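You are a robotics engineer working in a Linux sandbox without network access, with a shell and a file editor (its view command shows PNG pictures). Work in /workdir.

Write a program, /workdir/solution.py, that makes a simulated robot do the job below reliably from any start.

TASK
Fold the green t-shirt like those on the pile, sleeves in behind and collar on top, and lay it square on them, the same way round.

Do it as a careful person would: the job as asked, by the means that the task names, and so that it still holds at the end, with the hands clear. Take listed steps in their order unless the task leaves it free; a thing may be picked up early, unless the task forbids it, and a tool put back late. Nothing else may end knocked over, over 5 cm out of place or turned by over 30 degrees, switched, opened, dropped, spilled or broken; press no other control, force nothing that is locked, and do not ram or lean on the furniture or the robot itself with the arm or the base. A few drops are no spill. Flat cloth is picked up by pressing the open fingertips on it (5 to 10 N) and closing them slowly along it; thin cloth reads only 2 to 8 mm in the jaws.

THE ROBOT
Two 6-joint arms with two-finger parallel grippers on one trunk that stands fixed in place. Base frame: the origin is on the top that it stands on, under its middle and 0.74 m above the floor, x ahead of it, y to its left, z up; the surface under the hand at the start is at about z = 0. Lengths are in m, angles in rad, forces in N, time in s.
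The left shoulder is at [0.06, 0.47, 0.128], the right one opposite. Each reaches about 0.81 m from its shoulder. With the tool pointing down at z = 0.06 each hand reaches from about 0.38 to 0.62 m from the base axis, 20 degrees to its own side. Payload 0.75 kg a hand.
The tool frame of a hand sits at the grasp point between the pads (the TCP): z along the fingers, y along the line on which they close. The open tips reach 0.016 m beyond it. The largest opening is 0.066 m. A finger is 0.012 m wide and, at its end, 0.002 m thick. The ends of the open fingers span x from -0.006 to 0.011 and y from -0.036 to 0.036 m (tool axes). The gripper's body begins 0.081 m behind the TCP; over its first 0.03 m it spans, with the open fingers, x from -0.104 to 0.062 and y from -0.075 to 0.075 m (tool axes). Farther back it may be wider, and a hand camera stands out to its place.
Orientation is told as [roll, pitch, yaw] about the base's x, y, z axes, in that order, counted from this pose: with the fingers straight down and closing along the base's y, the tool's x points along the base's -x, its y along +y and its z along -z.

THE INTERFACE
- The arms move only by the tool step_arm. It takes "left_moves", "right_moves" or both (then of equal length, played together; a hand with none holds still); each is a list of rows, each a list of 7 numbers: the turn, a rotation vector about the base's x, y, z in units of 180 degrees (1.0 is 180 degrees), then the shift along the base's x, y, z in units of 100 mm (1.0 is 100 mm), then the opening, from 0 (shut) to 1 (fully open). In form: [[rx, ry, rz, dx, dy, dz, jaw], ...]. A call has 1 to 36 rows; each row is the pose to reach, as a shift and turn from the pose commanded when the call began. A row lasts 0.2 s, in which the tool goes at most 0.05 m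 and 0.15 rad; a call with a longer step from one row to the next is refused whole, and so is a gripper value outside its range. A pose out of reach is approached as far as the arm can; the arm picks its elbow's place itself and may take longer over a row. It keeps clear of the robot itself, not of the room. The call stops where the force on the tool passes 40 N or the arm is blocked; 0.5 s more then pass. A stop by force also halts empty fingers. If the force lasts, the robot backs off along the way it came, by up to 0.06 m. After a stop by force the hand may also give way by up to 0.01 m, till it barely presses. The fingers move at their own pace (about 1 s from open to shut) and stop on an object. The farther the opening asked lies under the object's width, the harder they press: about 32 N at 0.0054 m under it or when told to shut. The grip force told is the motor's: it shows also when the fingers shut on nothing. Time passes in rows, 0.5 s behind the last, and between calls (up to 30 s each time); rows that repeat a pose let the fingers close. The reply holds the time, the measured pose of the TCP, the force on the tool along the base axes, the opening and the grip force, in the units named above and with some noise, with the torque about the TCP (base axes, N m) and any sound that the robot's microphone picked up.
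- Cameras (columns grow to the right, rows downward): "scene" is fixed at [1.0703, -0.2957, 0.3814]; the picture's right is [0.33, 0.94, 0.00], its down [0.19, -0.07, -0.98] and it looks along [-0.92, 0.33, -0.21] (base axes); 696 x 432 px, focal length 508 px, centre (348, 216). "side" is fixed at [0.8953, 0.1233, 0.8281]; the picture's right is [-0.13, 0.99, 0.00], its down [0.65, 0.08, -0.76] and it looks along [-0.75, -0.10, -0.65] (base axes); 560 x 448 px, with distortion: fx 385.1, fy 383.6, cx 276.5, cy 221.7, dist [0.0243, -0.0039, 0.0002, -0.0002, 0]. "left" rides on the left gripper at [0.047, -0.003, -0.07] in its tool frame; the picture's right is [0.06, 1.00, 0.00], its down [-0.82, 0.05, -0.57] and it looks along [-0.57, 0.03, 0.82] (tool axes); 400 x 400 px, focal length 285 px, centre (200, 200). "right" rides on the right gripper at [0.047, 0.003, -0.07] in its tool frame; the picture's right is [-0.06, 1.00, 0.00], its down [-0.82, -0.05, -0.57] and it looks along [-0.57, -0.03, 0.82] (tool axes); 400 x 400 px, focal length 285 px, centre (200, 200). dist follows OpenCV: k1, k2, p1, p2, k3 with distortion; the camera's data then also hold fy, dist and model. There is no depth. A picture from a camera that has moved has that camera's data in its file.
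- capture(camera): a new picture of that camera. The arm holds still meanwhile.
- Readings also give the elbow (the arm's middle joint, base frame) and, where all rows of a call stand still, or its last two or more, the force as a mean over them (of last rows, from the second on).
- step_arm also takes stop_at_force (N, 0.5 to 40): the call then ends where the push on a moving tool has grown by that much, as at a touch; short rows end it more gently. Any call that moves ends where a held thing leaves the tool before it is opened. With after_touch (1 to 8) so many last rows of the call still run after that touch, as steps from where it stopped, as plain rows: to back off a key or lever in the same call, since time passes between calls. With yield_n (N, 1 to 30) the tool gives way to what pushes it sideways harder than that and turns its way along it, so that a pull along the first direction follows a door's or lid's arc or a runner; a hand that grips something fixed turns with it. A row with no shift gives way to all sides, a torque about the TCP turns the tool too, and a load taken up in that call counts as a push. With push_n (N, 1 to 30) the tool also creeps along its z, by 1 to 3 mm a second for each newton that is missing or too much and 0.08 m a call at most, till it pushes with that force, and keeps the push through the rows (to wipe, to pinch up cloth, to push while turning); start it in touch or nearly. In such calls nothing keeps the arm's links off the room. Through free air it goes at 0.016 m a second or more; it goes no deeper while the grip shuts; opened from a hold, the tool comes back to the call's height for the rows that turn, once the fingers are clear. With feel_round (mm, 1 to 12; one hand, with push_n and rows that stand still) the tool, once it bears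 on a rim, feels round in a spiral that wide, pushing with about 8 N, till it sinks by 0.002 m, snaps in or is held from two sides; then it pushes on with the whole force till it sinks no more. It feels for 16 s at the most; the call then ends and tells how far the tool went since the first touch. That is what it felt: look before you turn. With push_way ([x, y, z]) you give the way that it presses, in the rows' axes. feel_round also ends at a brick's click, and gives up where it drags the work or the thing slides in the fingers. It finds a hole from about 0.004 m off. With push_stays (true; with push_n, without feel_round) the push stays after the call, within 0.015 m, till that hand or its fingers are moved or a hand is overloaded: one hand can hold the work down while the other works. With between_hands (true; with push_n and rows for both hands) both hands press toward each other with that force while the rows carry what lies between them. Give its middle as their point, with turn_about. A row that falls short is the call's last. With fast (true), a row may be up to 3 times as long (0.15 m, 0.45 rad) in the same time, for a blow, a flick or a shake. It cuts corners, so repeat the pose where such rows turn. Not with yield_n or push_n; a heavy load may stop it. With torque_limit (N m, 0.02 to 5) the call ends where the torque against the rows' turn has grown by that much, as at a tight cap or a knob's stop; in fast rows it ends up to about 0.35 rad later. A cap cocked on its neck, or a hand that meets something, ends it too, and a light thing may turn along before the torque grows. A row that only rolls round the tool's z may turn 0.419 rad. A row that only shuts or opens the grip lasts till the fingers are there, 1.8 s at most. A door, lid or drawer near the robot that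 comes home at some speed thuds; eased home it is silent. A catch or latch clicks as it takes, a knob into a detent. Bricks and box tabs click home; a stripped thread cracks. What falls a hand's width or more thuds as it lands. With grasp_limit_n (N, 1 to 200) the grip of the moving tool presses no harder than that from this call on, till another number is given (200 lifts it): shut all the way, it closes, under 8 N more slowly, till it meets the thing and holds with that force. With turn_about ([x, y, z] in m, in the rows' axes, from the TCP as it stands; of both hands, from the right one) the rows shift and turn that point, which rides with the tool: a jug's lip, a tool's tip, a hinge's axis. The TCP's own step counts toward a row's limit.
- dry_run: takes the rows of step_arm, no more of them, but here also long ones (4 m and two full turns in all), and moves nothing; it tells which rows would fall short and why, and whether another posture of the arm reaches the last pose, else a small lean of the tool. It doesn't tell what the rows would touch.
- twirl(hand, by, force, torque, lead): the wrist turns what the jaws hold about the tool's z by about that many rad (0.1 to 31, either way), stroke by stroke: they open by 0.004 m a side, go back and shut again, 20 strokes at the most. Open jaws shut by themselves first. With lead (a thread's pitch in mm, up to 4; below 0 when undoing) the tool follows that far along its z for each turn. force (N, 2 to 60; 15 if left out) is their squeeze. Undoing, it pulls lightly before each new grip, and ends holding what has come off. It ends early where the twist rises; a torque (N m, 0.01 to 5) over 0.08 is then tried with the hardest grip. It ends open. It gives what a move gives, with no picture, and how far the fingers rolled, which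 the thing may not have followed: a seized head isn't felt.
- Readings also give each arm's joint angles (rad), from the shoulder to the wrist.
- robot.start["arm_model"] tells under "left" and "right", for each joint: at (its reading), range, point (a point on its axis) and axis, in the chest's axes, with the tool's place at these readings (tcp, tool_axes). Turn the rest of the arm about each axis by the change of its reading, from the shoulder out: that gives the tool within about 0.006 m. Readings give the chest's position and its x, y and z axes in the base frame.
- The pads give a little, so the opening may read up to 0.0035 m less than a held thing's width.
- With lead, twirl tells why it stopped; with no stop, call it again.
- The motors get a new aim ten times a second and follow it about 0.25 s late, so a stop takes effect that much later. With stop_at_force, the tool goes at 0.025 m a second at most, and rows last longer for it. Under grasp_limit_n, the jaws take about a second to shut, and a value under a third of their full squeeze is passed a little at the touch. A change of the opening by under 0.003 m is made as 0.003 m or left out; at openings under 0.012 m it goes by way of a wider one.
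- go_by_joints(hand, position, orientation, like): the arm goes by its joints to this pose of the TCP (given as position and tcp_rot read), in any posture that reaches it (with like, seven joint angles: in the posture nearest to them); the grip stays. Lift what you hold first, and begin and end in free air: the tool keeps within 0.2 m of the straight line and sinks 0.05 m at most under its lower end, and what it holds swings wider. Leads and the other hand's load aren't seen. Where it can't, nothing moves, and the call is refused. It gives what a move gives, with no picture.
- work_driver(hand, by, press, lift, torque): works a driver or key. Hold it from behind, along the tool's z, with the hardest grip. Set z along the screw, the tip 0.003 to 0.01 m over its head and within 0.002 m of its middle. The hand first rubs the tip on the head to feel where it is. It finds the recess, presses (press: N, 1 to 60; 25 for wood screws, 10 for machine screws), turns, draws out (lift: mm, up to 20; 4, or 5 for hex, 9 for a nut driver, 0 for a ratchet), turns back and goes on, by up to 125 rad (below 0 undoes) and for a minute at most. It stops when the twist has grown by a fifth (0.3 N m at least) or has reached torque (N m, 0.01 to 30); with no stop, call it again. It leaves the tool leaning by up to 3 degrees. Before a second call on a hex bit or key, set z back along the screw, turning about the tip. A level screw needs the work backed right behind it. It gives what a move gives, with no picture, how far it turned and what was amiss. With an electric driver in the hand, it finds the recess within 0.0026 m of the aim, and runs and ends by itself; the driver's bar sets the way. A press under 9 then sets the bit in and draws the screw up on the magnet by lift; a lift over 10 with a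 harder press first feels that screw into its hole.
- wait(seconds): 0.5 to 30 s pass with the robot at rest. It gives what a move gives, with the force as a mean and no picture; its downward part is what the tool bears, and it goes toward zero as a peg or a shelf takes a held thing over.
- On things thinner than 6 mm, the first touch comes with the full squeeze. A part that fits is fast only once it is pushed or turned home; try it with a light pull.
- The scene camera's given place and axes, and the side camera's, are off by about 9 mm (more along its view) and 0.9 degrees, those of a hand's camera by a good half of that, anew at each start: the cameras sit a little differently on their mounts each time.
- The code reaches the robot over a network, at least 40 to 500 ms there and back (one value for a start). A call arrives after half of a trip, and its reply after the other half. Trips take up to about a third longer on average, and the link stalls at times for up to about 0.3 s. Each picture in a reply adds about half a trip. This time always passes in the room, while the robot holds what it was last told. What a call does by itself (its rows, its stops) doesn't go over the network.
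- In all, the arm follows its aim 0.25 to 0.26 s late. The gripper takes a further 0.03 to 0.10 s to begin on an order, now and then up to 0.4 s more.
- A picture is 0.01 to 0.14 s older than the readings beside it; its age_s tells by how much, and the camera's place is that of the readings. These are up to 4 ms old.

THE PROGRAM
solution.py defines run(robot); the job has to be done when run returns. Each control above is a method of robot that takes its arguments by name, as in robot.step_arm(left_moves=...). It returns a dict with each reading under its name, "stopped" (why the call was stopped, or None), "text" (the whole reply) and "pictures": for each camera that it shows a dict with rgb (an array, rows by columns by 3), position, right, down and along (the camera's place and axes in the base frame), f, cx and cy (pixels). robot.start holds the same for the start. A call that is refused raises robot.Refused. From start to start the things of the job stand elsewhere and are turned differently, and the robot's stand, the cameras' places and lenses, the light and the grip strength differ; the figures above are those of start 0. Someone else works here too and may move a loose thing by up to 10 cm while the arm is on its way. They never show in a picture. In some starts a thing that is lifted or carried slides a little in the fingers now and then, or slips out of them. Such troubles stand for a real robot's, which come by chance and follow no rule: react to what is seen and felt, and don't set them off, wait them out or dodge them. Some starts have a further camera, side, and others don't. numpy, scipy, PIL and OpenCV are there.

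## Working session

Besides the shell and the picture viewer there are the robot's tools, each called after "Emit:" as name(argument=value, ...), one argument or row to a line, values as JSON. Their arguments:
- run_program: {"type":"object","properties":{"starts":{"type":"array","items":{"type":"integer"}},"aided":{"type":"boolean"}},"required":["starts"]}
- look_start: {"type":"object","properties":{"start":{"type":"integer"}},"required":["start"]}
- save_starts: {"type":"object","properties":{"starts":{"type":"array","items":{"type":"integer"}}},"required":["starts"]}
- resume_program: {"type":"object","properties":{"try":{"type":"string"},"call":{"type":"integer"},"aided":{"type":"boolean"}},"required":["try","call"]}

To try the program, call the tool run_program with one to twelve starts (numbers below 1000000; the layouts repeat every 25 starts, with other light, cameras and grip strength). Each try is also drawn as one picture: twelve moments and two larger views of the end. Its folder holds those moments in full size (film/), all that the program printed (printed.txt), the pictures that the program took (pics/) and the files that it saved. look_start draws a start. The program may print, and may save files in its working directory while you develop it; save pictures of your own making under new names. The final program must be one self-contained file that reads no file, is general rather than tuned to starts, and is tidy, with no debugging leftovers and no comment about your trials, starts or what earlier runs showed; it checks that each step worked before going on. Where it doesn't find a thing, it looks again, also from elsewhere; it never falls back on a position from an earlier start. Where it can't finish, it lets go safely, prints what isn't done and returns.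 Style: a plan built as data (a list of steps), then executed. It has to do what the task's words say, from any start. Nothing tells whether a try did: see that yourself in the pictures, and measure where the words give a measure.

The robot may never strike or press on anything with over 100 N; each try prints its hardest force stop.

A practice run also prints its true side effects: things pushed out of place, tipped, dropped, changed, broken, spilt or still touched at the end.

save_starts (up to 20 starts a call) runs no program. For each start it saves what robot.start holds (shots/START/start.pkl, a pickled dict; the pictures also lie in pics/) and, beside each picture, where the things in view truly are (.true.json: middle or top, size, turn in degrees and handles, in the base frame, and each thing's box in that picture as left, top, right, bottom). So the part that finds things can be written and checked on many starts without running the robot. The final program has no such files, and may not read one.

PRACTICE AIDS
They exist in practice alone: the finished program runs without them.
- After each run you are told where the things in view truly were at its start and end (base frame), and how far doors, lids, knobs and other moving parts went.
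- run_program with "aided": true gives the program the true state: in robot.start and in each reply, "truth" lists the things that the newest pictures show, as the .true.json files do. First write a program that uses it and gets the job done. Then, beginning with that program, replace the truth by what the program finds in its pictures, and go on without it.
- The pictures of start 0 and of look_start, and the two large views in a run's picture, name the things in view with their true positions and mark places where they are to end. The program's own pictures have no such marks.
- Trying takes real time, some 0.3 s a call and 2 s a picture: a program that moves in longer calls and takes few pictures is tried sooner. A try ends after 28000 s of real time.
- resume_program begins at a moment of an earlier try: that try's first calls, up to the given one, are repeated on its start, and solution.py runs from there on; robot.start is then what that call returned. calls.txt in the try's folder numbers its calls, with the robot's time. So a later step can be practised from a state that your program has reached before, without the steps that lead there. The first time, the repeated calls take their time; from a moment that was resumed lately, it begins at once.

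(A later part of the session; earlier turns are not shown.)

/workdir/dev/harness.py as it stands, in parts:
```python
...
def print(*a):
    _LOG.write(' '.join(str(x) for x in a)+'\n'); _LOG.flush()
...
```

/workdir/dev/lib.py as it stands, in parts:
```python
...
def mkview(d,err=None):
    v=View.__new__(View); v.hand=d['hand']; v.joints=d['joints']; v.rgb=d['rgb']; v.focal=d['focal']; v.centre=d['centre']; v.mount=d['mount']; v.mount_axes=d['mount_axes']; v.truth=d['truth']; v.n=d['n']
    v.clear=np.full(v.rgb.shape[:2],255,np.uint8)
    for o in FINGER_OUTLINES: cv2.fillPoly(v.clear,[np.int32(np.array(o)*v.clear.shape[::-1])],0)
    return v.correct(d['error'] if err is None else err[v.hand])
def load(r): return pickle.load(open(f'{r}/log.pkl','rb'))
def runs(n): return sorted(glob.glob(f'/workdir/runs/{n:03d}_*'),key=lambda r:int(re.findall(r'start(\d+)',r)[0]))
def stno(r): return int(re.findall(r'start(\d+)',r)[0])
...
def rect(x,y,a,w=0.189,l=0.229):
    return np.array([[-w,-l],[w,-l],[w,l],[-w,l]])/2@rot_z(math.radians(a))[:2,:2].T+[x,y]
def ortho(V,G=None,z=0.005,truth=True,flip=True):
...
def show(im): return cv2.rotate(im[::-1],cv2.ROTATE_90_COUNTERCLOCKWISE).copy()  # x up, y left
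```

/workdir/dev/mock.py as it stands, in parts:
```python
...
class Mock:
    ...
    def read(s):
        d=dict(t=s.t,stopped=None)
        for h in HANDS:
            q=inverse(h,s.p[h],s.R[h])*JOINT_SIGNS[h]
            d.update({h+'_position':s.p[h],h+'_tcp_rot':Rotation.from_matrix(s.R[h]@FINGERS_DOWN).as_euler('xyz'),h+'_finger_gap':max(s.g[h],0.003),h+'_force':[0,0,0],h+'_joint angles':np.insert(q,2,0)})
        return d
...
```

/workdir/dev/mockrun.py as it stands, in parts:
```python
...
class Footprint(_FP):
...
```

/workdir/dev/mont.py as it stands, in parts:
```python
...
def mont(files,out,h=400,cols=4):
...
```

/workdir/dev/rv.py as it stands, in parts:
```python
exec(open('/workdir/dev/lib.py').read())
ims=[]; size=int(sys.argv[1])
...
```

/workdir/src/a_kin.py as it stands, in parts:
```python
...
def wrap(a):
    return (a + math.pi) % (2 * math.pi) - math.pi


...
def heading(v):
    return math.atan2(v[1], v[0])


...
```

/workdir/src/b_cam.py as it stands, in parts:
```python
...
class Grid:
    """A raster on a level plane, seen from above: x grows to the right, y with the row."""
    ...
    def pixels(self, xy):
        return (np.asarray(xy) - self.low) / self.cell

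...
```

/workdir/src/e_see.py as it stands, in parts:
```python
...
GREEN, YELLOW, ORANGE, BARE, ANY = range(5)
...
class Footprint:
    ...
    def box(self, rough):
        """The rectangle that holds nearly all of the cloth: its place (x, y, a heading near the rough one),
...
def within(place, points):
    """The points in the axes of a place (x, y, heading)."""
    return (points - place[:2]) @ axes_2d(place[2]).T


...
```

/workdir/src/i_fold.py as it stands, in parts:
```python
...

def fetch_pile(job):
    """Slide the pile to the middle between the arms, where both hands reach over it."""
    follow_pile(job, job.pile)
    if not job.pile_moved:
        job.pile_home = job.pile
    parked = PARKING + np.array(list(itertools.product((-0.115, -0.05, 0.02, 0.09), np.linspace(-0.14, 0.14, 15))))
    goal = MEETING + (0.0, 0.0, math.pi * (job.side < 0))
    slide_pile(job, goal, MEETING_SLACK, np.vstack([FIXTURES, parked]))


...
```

View /workdir/tmp/a.jpg

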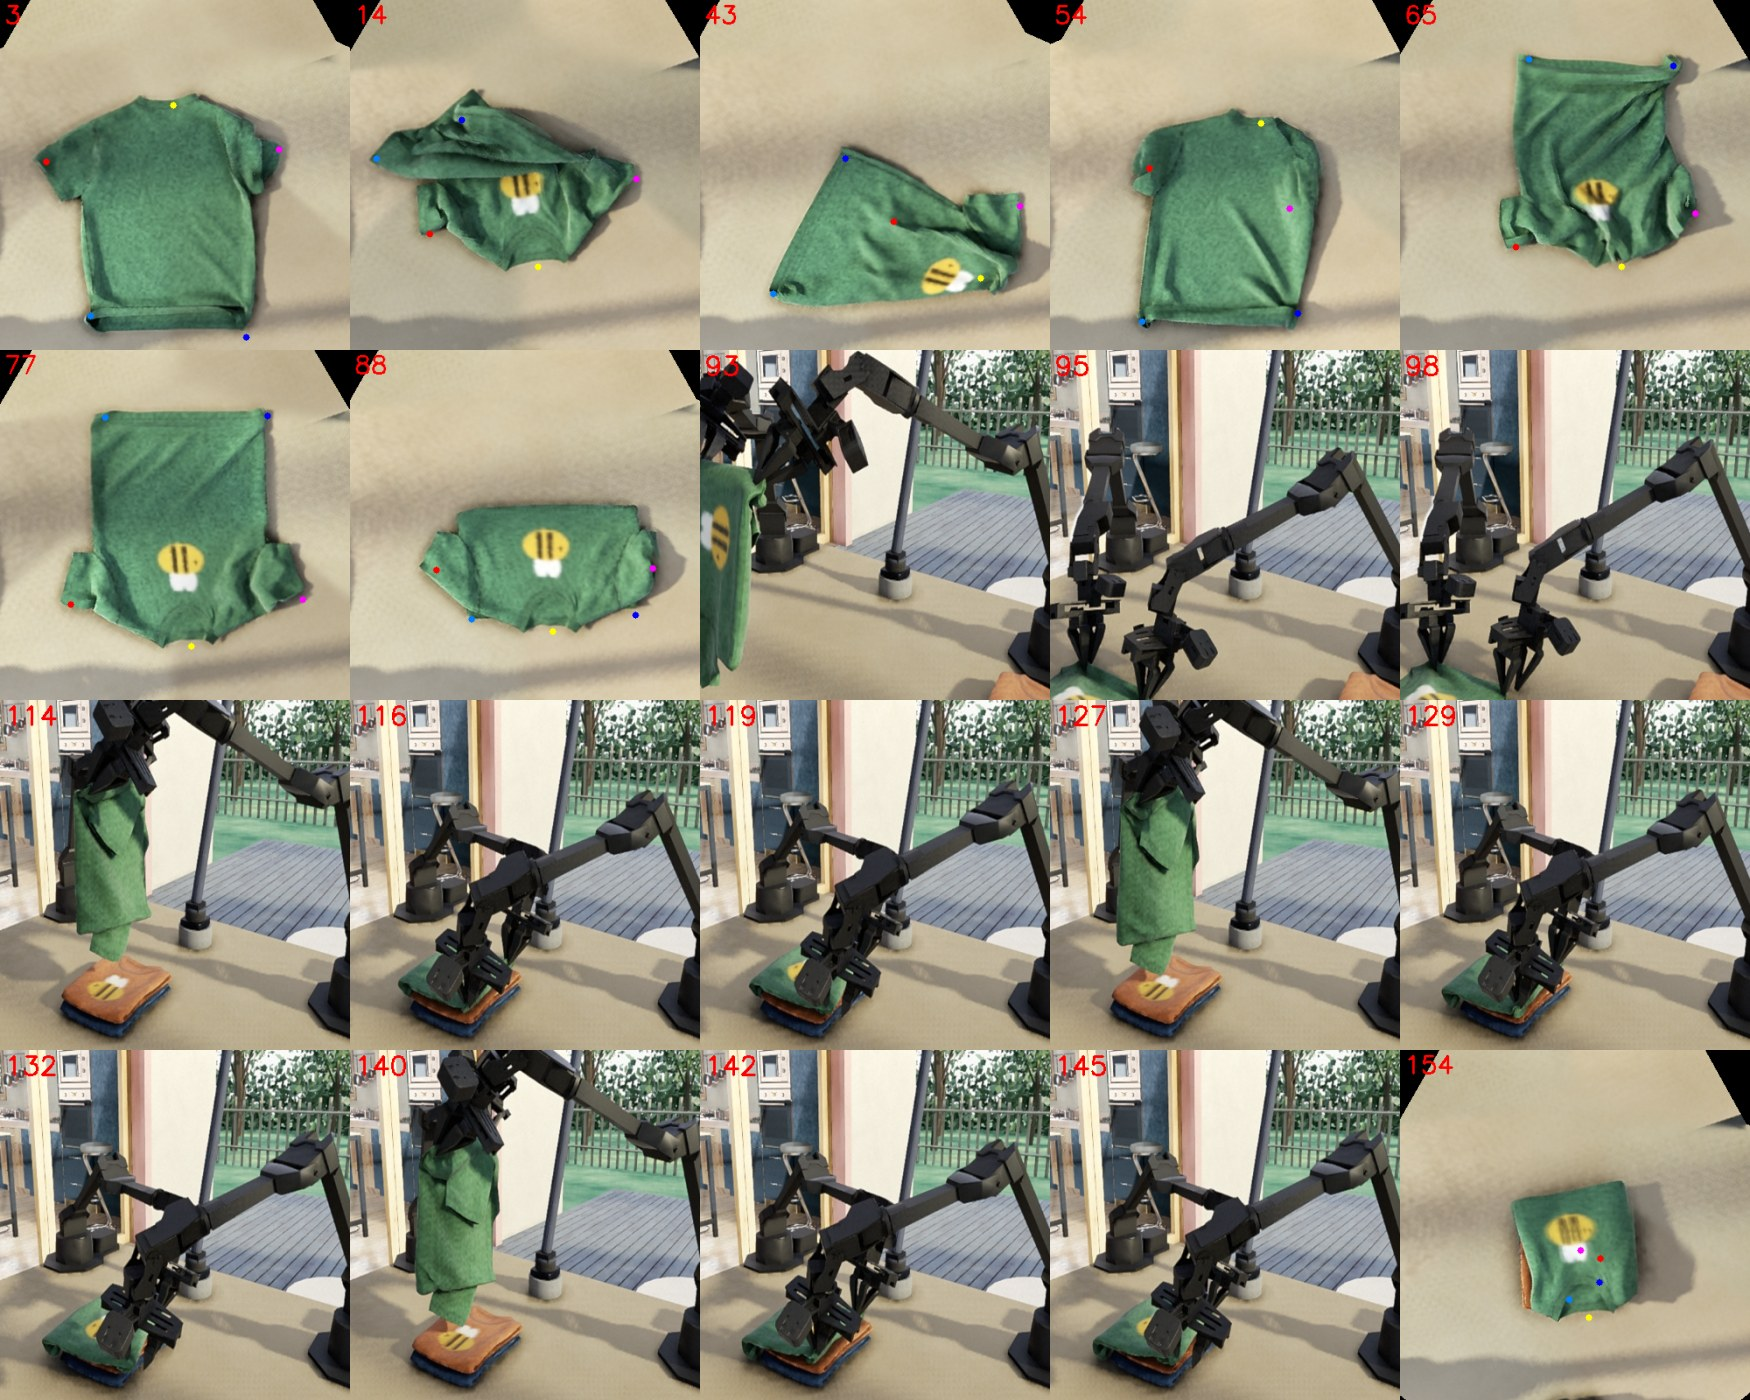

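```bash
cd /workdir; head -32 runs/025_start3/log.txt | cut -c1-330; echo ...; awk '/>> return_pile/{f=1} f' runs/025_start3/log.txt | cut -c1-250
```

```text
>> clear_lane
  #1 [2s t=224.5] rows=2 {'fast': True} | l [0.34, 0.1516, 0.4794] F[3.7, -2.7, 5.9] gap 0.0655 | r [0.3475, -0.1733, 0.476] F[3.6, 4.2, 6.4] gap 0.0657
       off(mm) l [ 3. -4. -4.] aim [ 0.343  0.163  0.487  0.527 -0.528 -3.714  0.066] r [ 3.  3. -3.] aim [ 0.343 -0.163  0.487  0.527  0.528  3.714  0.066]
SHIRT #3 t=224.5 area 0.138 bee 0.0000 misfit 0.037 L 0.419 up 0.01 hem [0.124 0.014] edges [0.24  0.208 0.155 0.159 0.151 0.163] open True face -1
   TRUTH [[0.104, -0.13, 0.007], [0.143, 0.155, 0.022], [0.425, 0.236, 0.006], [0.447, -0.19, 0.003]] [0.528, 0.003, 0.002] 0.92 0.039
>> lay_by_hem True
  #4 [7s t=230.7] rows=20 {'fast': True} | l [0.126, 0.1523, 0.0563] F[0.6, 0.1, 1.1] gap 0.0414 | r [0.1387, -0.1354, 0.0579] F[-0.2, 0.5, 1.3] gap 0.0388
       off(mm) l [-1.  5.  8.] aim [0.136 0.147 0.051 0.    0.    0.803 0.04 ] r [-2. -3.  7.] aim [ 0.135 -0.118  0.051  0.     0.    -0.768  0.04 ]
  #5 [10s t=232.1] rows=3 {} | l [0.1269, 0.1516, 0.0224] F[0.4, -0.5, 2.2] gap 0.0414 | r [0.1391, -0.1344, 0.0241] F[1.0, 1.1, 2.2] gap 0.0388
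       off(mm) l [-1.  4.  5.] aim [ 0.136  0.147  0.02  -0.     0.     0.803  0.04 ] r [-1. -2.  5.] aim [ 0.135 -0.118  0.02   0.    -0.    -0.768  0.04 ]
  #6 [23s t=234.6] rows=5 {'push_n': 7} | l [0.1285, 0.1482, 0.018] F[0.7, -1.8, 8.9] gap 0.0023 | r [0.1403, -0.1318, 0.0166] F[-0.1, 1.3, 10.1] gap 0.0027
       off(mm) l [0. 0. 1.] aim [ 0.136  0.147  0.02  -0.     0.     0.803  0.   ] r [ 0.  0. -3.] aim [ 0.135 -0.118  0.02   0.    -0.    -0.768  0.   ]
  #7 [45s t=238.4] rows=15 {'fast': True} | l [0.3217, 0.1398, 0.4662] F[-2.2, -0.8, -4.5] gap 0.0021 | r [0.333, -0.1565, 0.4553] F[0.0, 3.7, -1.2] gap 0.0025
       off(mm) l [ -5.  -5. -12.] aim [ 0.333  0.152  0.482  0.45  -0.523 -0.798  0.   ] r [ -2.   9. -20.] aim [ 0.333 -0.152  0.482  0.45   0.523  0.769  0.   ]
  #8 [74s t=244.2] rows=24 {'fast': True} | l [0.5723, 0.1311, 0.0235] F[-2.1, -2.8, 2.7] gap 0.0023 | r [0.5721, -0.1551, 0.0253] F[-2.3, 1.4, 2.4] gap 0.0025
       off(mm) l [-10.  -9.   1.] aim [ 0.588  0.146  0.027  0.153 -0.094 -0.798  0.   ] r [-10.   4.   1.] aim [ 0.588 -0.146  0.027  0.153  0.094  0.769  0.   ]
  #9 [82s t=245.7] rows=1 {} | l [0.5822, 0.1456, 0.0217] F[3.6, -2.2, 4.4] gap 0.0401 | r [0.5782, -0.1672, 0.0226] F[-4.5, -2.6, -0.3] gap 0.0395
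       off(mm) l [ 0.  5. -0.] aim [ 0.588  0.146  0.027  0.153 -0.094 -0.798  0.04 ] r [-4. -8. -1.] aim [ 0.588 -0.146  0.027  0.153  0.094  0.769  0.04 ]
  #10 [88s t=247.0] rows=2 {} | l [0.5913, 0.1702, 0.0213] F[-1.4, -0.3, -0.1] gap 0.0405 | r [0.5881, -0.193, 0.0222] F[-0.6, 1.3, -2.1] gap 0.0397
       off(mm) l [ -6.   0. -16.] aim [ 0.603  0.176  0.042  0.153 -0.094 -0.798  0.04 ] r [ -8.  -4. -17.] aim [ 0.603 -0.176  0.042  0.153  0.094  0.769  0.04 ]
HEMLAY (0.59, array([-1., -0.])) True
  #11 [96s t=248.4] rows=3 {} | l [0.5924, 0.1686, 0.0985] F[0.4, -1.4, -2.4] gap 0.0403 | r [0.5908, -0.1914, 0.1006] F[0.3, 0.8, -2.1] gap 0.0395
       off(mm) l [ -5.  -1. -27.] aim [ 0.603  0.176  0.13   0.241 -0.142 -0.798  0.04 ] r [ -6.  -2. -26.] aim [ 0.603 -0.176  0.13   0.241  0.142  0.769  0.04 ]
  #12 [113s t=251.6] rows=11 {'fast': True} | l [0.3412, 0.1589, 0.4911] F[-2.9, 2.5, -6.9] gap 0.0659 | r [0.3478, -0.1803, 0.4898] F[-2.0, -3.2, -7.1] gap 0.0659
       off(mm) l [4. 3. 8.] aim [ 0.343  0.163  0.487  0.527 -0.528 -3.714  0.066] r [ 4. -4. 10.] aim [ 0.343 -0.163  0.487  0.527  0.528  3.714  0.066]
SHIRT #14 t=251.6 area 0.086 bee 0.0026 misfit 0.177 L 0.291 up 0.80 hem [ 0.321 -0.082] edges [0.208 0.073 0.162 0.119 0.086 0.143] open False face 1
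   TRUTH [[0.501, 0.115, 0.012], [0.43, 0.271, 0.003], [0.292, 0.174, 0.007], [0.393, -0.204, 0.002]] [0.232, -0.024, 0.002] 0.58 0.058
>> spread_by_ends 1
  #15 [120s t=256.5] rows=14 {'fast': True} | r [0.3201, -0.4539, 0.2904] F[1.2, -0.4, 1.8] gap 0.0659
       off(mm) r [ 1. -2. 11.] aim [ 0.33  -0.44   0.28   0.     0.     0.     0.066]
  #16 [125s t=260.9] rows=18 {'fast': True} | l [0.4259, 0.2601, 0.0574] F[2.1, -0.9, 1.8] gap 0.0473
       off(mm) l [-0.  4. 10.] aim [0.432 0.262 0.051 0.    0.    0.137 0.048]
...
>> return_pile
  #155 [2013s t=600.1] rows=14 {'fast': True} | r [0.3198, -0.4507, 0.2846] F[2.0, 0.6, 2.0] gap 0.0659
       off(mm) r [0. 1. 5.] aim [ 0.33  -0.44   0.28   0.     0.     0.     0.066]
  #156 [2014s t=601.6] rows=3 {'fast': True} | l [0.3334, 0.0177, 0.442] F[-2.3, 4.6, -5.3] gap 0.064
       off(mm) l [-3.  0.  0.] aim [ 0.342  0.024  0.449  0.638 -0.595 -3.865  0.066]
>> see_pile True 3.2936791774095946
SEEN [ 0.35  -0.003  3.276] area 0.0440
   SLABS [([0.334, 0.002, 0.031], 95.0), ([0.334, -0.003, 0.01], 96.0)]
>> shove right [-0.134  0.991]
  #158 [2018s t=606.1] rows=15 {'fast': True} | l [0.328, 0.4315, 0.2853] F[0.8, 0.3, 0.5] gap 0.064
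       off(mm) l [-1.  2.  8.] aim [0.33  0.44  0.28  0.    0.    0.    0.066]
  #159 [2021s t=609.0] rows=10 {'fast': True} | r [0.3591, -0.1535, 0.0536] F[0.8, 0.4, 2.0] gap 0.0659
       off(mm) r [-0. -4.  4.] aim [ 0.369 -0.139  0.055 -0.06   0.446  1.705  0.066]
  #160 [2022s t=610.2] rows=2 {} | r [0.3579, -0.1503, 0.026] F[1.2, -0.4, 1.6] gap 0.0659
       off(mm) r [-0. -1.  3.] aim [ 0.369 -0.139  0.028 -0.06   0.446  1.705  0.066]
  #161 [2069s t=614.1] rows=15 {} | r [0.3372, 0.1049, 0.0139] F[-3.4, -7.5, 0.3] gap 0.0659
       off(mm) r [ 4. -5. -7.] aim [ 0.333  0.124  0.028 -0.06   0.446  1.705  0.066]
  #162 [2081s t=616.1] rows=6 {} | r [0.3387, 0.0778, 0.1571] F[0.2, 1.0, -1.7] gap 0.0659
       off(mm) r [ -1.   2. -25.] aim [ 0.338  0.089  0.19  -0.038  0.491  1.705  0.066]
PUSH right lean 0.45 [ 0.369 -0.139] [0.333 0.124]
  #163 [2084s t=618.6] rows=8 {'fast': True} | r [0.3231, -0.4476, 0.2875] F[3.9, 0.0, 1.6] gap 0.0659
       off(mm) r [3. 4. 8.] aim [ 0.33  -0.44   0.28   0.     0.     0.     0.066]
  #164 [2089s t=622.3] rows=14 {'fast': True} | l [0.3274, 0.2107, 0.439] F[-1.8, 1.6, -3.6] gap 0.064
       off(mm) l [-2.  3. -2.] aim [ 0.335  0.216  0.448  0.693 -0.4   -3.665  0.066]
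>> see_pile True 3.2762258848896515
SEEN [0.334 0.218 3.206] area 0.0436
   SLABS [([0.321, 0.224, 0.031], 93.0), ([0.321, 0.209, 0.01], 94.0)]
>> shove left [-0.053  0.999]
  #166 [2093s t=626.5] rows=14 {'fast': True} | l [0.3358, 0.0831, 0.0554] F[1.2, -1.1, 1.2] gap 0.064
       off(mm) l [0. 2. 6.] aim [ 0.345  0.083  0.055 -0.023  0.349 -1.506  0.066]
  #167 [2094s t=627.8] rows=2 {} | l [0.3343, 0.0825, 0.0261] F[0.1, -0.8, 1.9] gap 0.064
       off(mm) l [-1.  1.  2.] aim [ 0.345  0.083  0.029 -0.023  0.349 -1.506  0.066]
  #168 [2131s t=631.9] rows=16 {} | l [0.3071, 0.3832, 0.023] F[3.7, -2.9, -0.9] gap 0.064
       off(mm) l [-3. -2. -1.] aim [ 0.32   0.39   0.029 -0.019  0.35  -1.517  0.066]
  #169 [2138s t=633.7] rows=5 {} | l [0.3111, 0.3476, 0.1768] F[0.4, -0.2, -1.6] gap 0.064
       off(mm) l [-2. -1. -7.] aim [ 0.321  0.355  0.19  -0.019  0.35  -1.517  0.066]
PUSH left lean 0.35 [0.345 0.083] [0.32 0.39]
  #170 [2140s t=636.0] rows=7 {'fast': True} | l [0.332, 0.4841, 0.4385] F[-0.9, -1.1, -2.8] gap 0.064
       off(mm) l [ 1. -1. -2.] aim [ 0.329  0.495  0.448  0.761  0.247 -2.827  0.066]
>> see_pile True 3.194906585039887
SEEN [0.321 0.495 3.125] area 0.0437
   SLABS [([0.312, 0.503, 0.031], 89.0), ([0.313, 0.489, 0.01], 89.0)]
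  #172 [2143s t=639.9] rows=12 {'fast': True} | l [0.3289, 0.4293, 0.2845] F[0.5, -0.5, 0.6] gap 0.064
       off(mm) l [ 1. -0.  8.] aim [0.33  0.44  0.28  0.    0.    0.    0.066]
END 639.9 2142.6659741401672
   TRUTH [[0.269, 0.459, 0.043], [0.243, 0.518, 0.043], [0.312, 0.454, 0.051], [0.331, 0.487, 0.043]] [0.206, 0.487, 0.044] 0.31 0.066
   SLABS [([0.312, 0.503, 0.031], 89.0), ([0.313, 0.489, 0.01], 89.0)]
```

```bash
cd /workdir; cat dev/lib.py; cat > dev/t24.py <<'E'
exec(open('/workdir/dev/lib.py').read())
d=load(glob.glob('/workdir/runs/%03d_*'%int(sys.argv[1]))[0]); ims=[]
for v in d['views']:
    if v['tag'] in('see_pile','fetch_pile','shove','stack','return_pile'):
        V=mkview(v); im=V.rgb[...,::-1].copy(); cv2.putText(im,f"{v['n']} {v['hand']}",(5,28),0,0.8,(0,0,255),2); ims.append(im)
mont(ims,'/workdir/tmp/a.jpg',440,4)
E
python dev/t24.py 25
```

```text
import pickle,glob,sys,json,re,os
for f in sorted(glob.glob('/workdir/src/[a-y]_*.py')): exec(open(f).read())
sys.path.insert(0,'/workdir/dev'); from mont import mont
np.set_printoptions(precision=3,suppress=True,linewidth=220)
def mkview(d,err=None):
    v=View.__new__(View); v.hand=d['hand']; v.joints=d['joints']; v.rgb=d['rgb']; v.focal=d['focal']; v.centre=d['centre']; v.mount=d['mount']; v.mount_axes=d['mount_axes']; v.truth=d['truth']; v.n=d['n']
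    v.clear=np.full(v.rgb.shape[:2],255,np.uint8)
    for o in FINGER_OUTLINES: cv2.fillPoly(v.clear,[np.int32(np.array(o)*v.clear.shape[::-1])],0)
    return v.correct(d['error'] if err is None else err[v.hand])
def load(r): return pickle.load(open(f'{r}/log.pkl','rb'))
def runs(n): return sorted(glob.glob(f'/workdir/runs/{n:03d}_*'),key=lambda r:int(re.findall(r'start(\d+)',r)[0]))
def stno(r): return int(re.findall(r'start(\d+)',r)[0])
PILES={0:(0.307,0.483,91),1:(0.307,0.483,91),2:(0.293,-0.383,-89),3:(0.307,0.483,91),4:(0.407,0.483,91),5:(0.407,0.483,91),6:(0.559,0.407,46),7:(0.343,-0.433,-89),9:(0.559,0.407,46),11:(0.407,0.483,91),13:(0.549,-0.417,-44),15:(0.549,-0.417,-44),22:(0.549,-0.417,-44),24:(0.559,0.407,46)}
def rect(x,y,a,w=0.189,l=0.229):
    return np.array([[-w,-l],[w,-l],[w,l],[-w,l]])/2@rot_z(math.radians(a))[:2,:2].T+[x,y]
def ortho(V,G=None,z=0.005,truth=True,flip=True):
    G=G or Grid((0.0,-0.42),(0.76,0.42),0.0015)
    acc=np.zeros(G.shape+(3,)); w=np.zeros(G.shape)
    for v in V:
        c,s=G.warp(v,z); d=cv2.distanceTransform(np.uint8(s),cv2.DIST_L2,3).clip(0,60)**4
        d=d*np.where(c.max(-1)<25,0.01,1)
        acc+=c*d[...,None]; w+=d
    im=(acc/np.maximum(w,1e-9)[...,None]).astype(np.uint8)[...,::-1].copy()
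    t=[x for x in (V[-1].truth or []) if 'green' in x['name']]
    if t and truth:
        for k,p in enumerate(t[0]['own_corners']+[t[0]['neck']]):
            cv2.circle(im,np.int32(G.pixels(p[:2])),4,[(255,0,0),(255,128,0),(0,0,255),(255,0,255),(0,255,255)][k],-1)
    return im,G
def show(im): return cv2.rotate(im[::-1],cv2.ROTATE_90_COUNTERCLOCKWISE).copy()  # x up, y left
```

View /workdir/tmp/a.jpg

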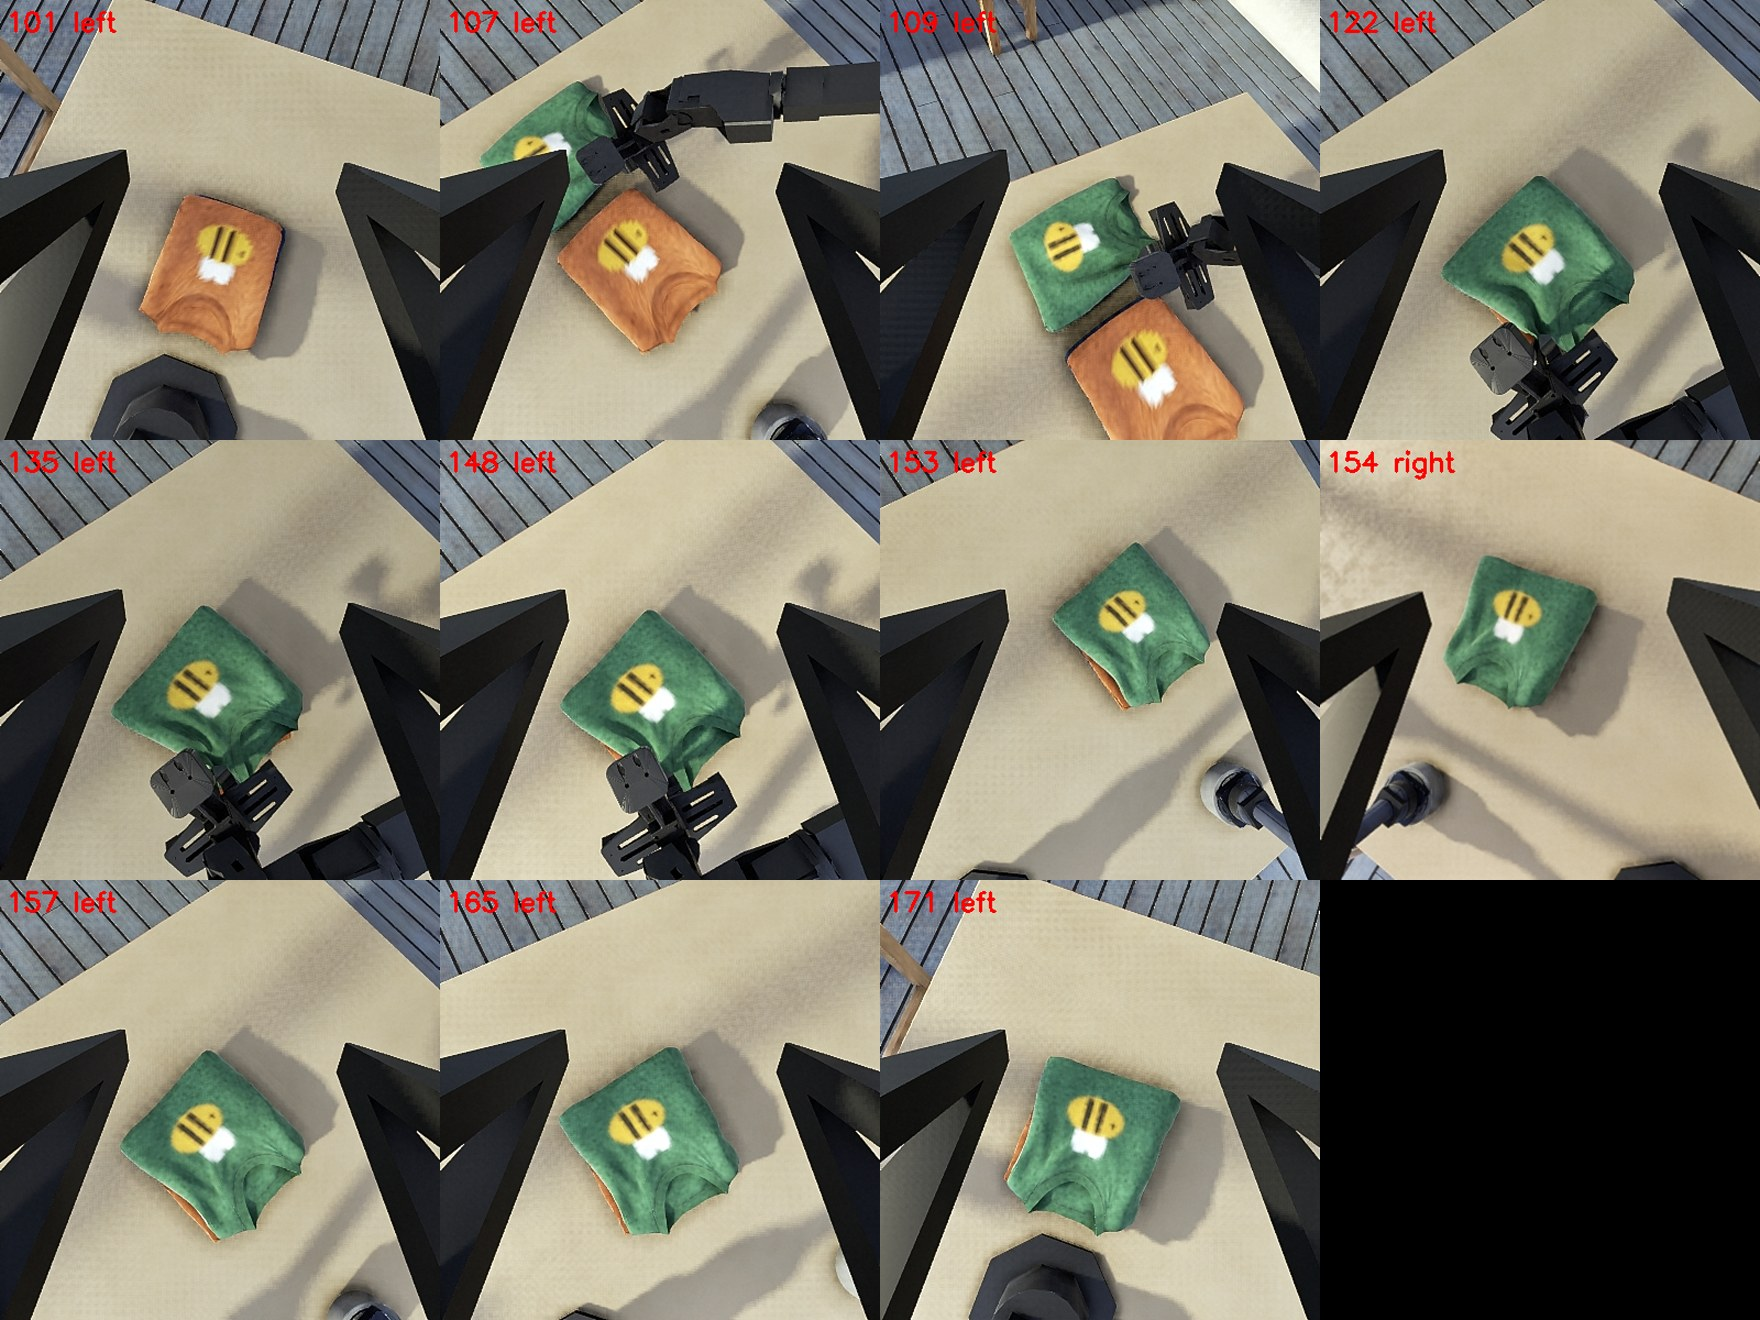

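```bash
cd /workdir; cat > dev/t25.py <<'E'
exec(open('/workdir/dev/lib.py').read())
d=load(glob.glob('/workdir/runs/025_*')[0]); ims=[]
for v in d['views']:
    if v['n'] in(101,107,157,148):
        V=mkview(v); st=v['n']>120; z=0.058 if st else 0.038
        f=Footprint([V],z,(GREEN,ORANGE) if st else (ORANGE,)); pl,half,out=f.box(3.2); print(v['n'],pl,half,out,V.position,'bee',f.emblem.mean(0),within(pl,f.emblem.mean(0)))
        G=Grid(f.centre-0.17,f.centre+0.17,0.0005); im,_=ortho([V],G,z)
        for p in f.outline: cv2.circle(im,np.int32(G.pixels(p)),1,(255,0,255),-1)
        for t in v['truth']:
            if 'folded' in t['name']: print(t); cv2.polylines(im,[np.int32(G.pixels(rect(*t['centre'][:2],t['yaw'])))],True,(255,0,0) if t['centre'][2]>0.02 else (255,255,0),1)
        ims.append(show(im))
mont(ims,'/workdir/tmp/a.jpg',680,2)
E
python dev/t25.py
```

```text
101 [0.313 0.49  3.2  ] [0.105 0.087] 0.007400946164334191 [0.308 0.487 0.532] bee [0.357 0.488] [-0.044  0.004]
{'name': 'folded t-shirt', 'centre': [0.307, 0.483, 0.031], 'size': [0.189, 0.229, 0.021], 'yaw': 91.0, 'tilt': 0, 'foot_top_z': [0.021, 0.042]}
{'name': 'folded t-shirt', 'centre': [0.309, 0.48, 0.01], 'size': [0.189, 0.229, 0.021], 'yaw': 89.0, 'tilt': 0, 'foot_top_z': [-0.002, 0.022]}
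107 [0.347 0.007 3.296] [0.106 0.088] 0.007676662770296938 [0.317 0.037 0.529] bee [0.391 0.01 ] [-0.044  0.004]
{'name': 'folded t-shirt', 'centre': [0.334, -0.003, 0.01], 'size': [0.189, 0.229, 0.021], 'yaw': 96.0, 'tilt': 0, 'foot_top_z': [-0.002, 0.022]}
{'name': 'folded t-shirt', 'centre': [0.334, 0.0, 0.031], 'size': [0.189, 0.229, 0.021], 'yaw': 96.0, 'tilt': 0, 'foot_top_z': [0.021, 0.042]}
148 [ 0.352 -0.007  3.34 ] [0.11 0.1 ] 0.011615003254031725 [0.331 0.041 0.529] bee [0.39  0.007] [-0.04  -0.007]
{'name': 'folded t-shirt', 'centre': [0.334, 0.002, 0.031], 'size': [0.189, 0.229, 0.021], 'yaw': 95.0, 'tilt': 0, 'foot_top_z': [0.021, 0.042]}
{'name': 'folded t-shirt', 'centre': [0.334, -0.003, 0.01], 'size': [0.189, 0.229, 0.021], 'yaw': 96.0, 'tilt': 0, 'foot_top_z': [-0.002, 0.022]}
157 [ 0.35  -0.004  3.279] [0.11  0.101] 0.007949014566203769 [0.327 0.046 0.53 ] bee [0.39  0.006] [-0.04  -0.004]
{'name': 'folded t-shirt', 'centre': [0.334, 0.002, 0.031], 'size': [0.189, 0.229, 0.021], 'yaw': 95.0, 'tilt': 0, 'foot_top_z': [0.021, 0.042]}
{'name': 'folded t-shirt', 'centre': [0.334, -0.003, 0.01], 'size': [0.189, 0.229, 0.021], 'yaw': 96.0, 'tilt': 0, 'foot_top_z': [-0.002, 0.022]}
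```

View /workdir/tmp/a.jpg

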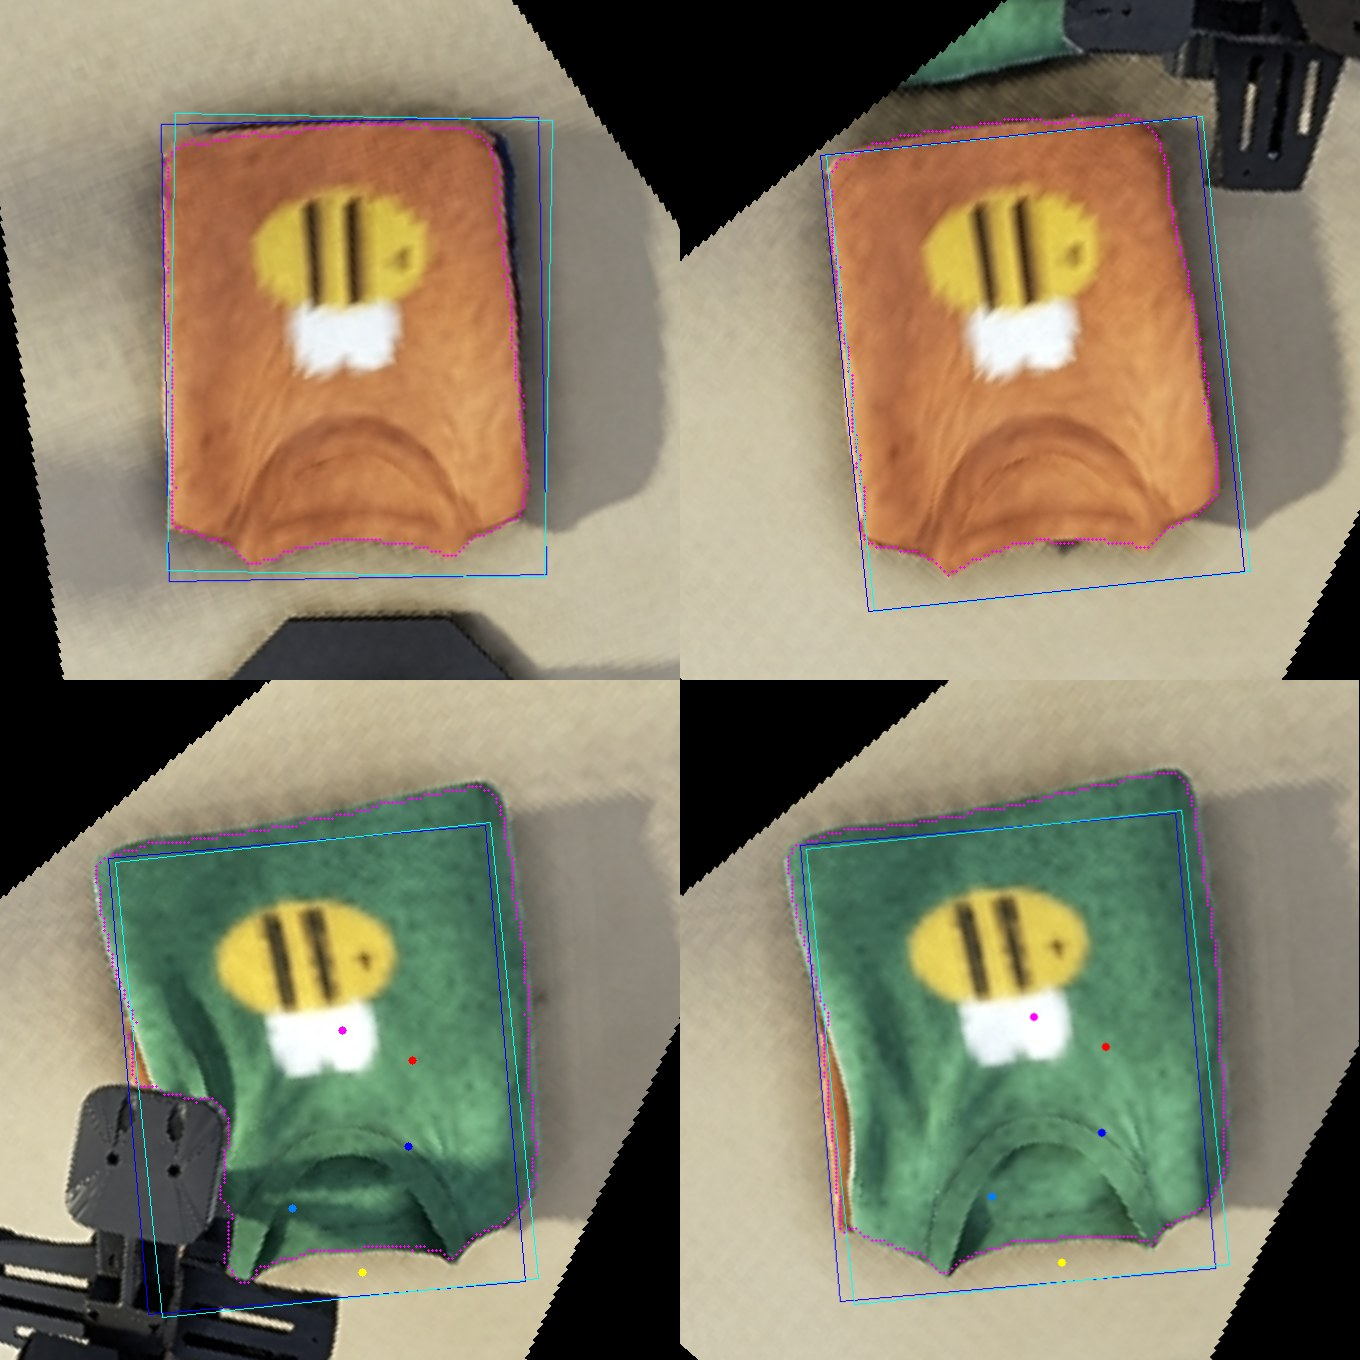

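```bash
cd /workdir; cat > dev/t26.py <<'E'
exec(open('/workdir/dev/lib.py').read())
R=[]
for r in runs(19):
    d=load(r); V=[mkview(v,d['error']) for v in d['views'][:28]]
    f=Footprint(V,0.038,(ORANGE,)); pl,half,out=f.box(heading(f.centre-f.emblem.mean(0)))
    t=[t for v in d['views'][:28] for t in v['truth'] or [] if 'folded' in t['name'] and t['centre'][2]>0.02][0]
    a=math.radians(t['yaw']+90); e=np.r_[within(pl,np.array(t['centre'][:2])),wrap(a-pl[2])]
    uv=within(pl,f.outline); R.append(e)
    print(stno(r),pl,half,'truth in frame',e,'bbox centre',(uv.min(0)+uv.max(0))/2,np.ptp(uv,axis=0),'bee',within(pl,f.emblem.mean(0)))
print(np.mean(R,0),np.std(R,0))
E
python dev/t26.py
```

```text
3 [ 0.313  0.488 -3.108] [0.103 0.088] truth in frame [ 0.006  0.005 -0.016] bbox centre [ 0.002 -0.   ] [0.215 0.179] bee [-0.045  0.001]
9 [0.553 0.405 2.357] [0.105 0.087] truth in frame [-0.003 -0.006  0.017] bbox centre [0.002 0.002] [0.219 0.182] bee [-0.044 -0.002]
14 [ 0.283 -0.379  0.029] [0.103 0.086] truth in frame [ 0.01  -0.004 -0.011] bbox centre [0.002 0.   ] [0.217 0.177] bee [-0.042  0.003]
33 [ 0.412  0.48  -3.16 ] [0.103 0.088] truth in frame [ 0.005 -0.003  0.036] bbox centre [0.003 0.001] [0.216 0.184] bee [-0.043 -0.003]
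40 [ 0.537 -0.417  0.817] [0.103 0.09 ] truth in frame [ 0.009 -0.009 -0.014] bbox centre [0.002 0.   ] [0.218 0.184] bee [-0.043 -0.001]
41 [ 0.287 -0.382  0.041] [0.105 0.087] truth in frame [ 0.006 -0.001 -0.023] bbox centre [0.002 0.   ] [0.218 0.179] bee [-0.043  0.003]
60 [ 0.315  0.482 -3.141] [0.104 0.087] truth in frame [ 0.008 -0.001  0.017] bbox centre [0.003 0.001] [0.22  0.178] bee [-0.044 -0.001]
62 [ 0.41   0.482 -3.138] [0.101 0.089] truth in frame [ 0.003 -0.001  0.014] bbox centre [0.004 0.   ] [0.212 0.184] bee [-0.044 -0.003]
68 [ 0.336 -0.433  0.055] [0.102 0.087] truth in frame [ 0.007 -0.001 -0.038] bbox centre [ 0.002 -0.   ] [0.217 0.18 ] bee [-0.043  0.004]
92 [0.418 0.481 3.141] [0.103 0.088] truth in frame [ 0.011 -0.002  0.018] bbox centre [0.002 0.002] [0.216 0.182] bee [-0.045  0.   ]
94 [ 0.294 -0.379  0.001] [0.103 0.088] truth in frame [-0.001 -0.004  0.017] bbox centre [ 0.002 -0.   ] [0.216 0.182] bee [-0.044  0.001]
97 [ 0.552 -0.407  0.828] [0.103 0.088] truth in frame [-0.009 -0.005 -0.025] bbox centre [ 0.002 -0.   ] [0.215 0.181] bee [-0.044 -0.001]
[ 0.004 -0.003 -0.001] [0.006 0.003 0.022]
```

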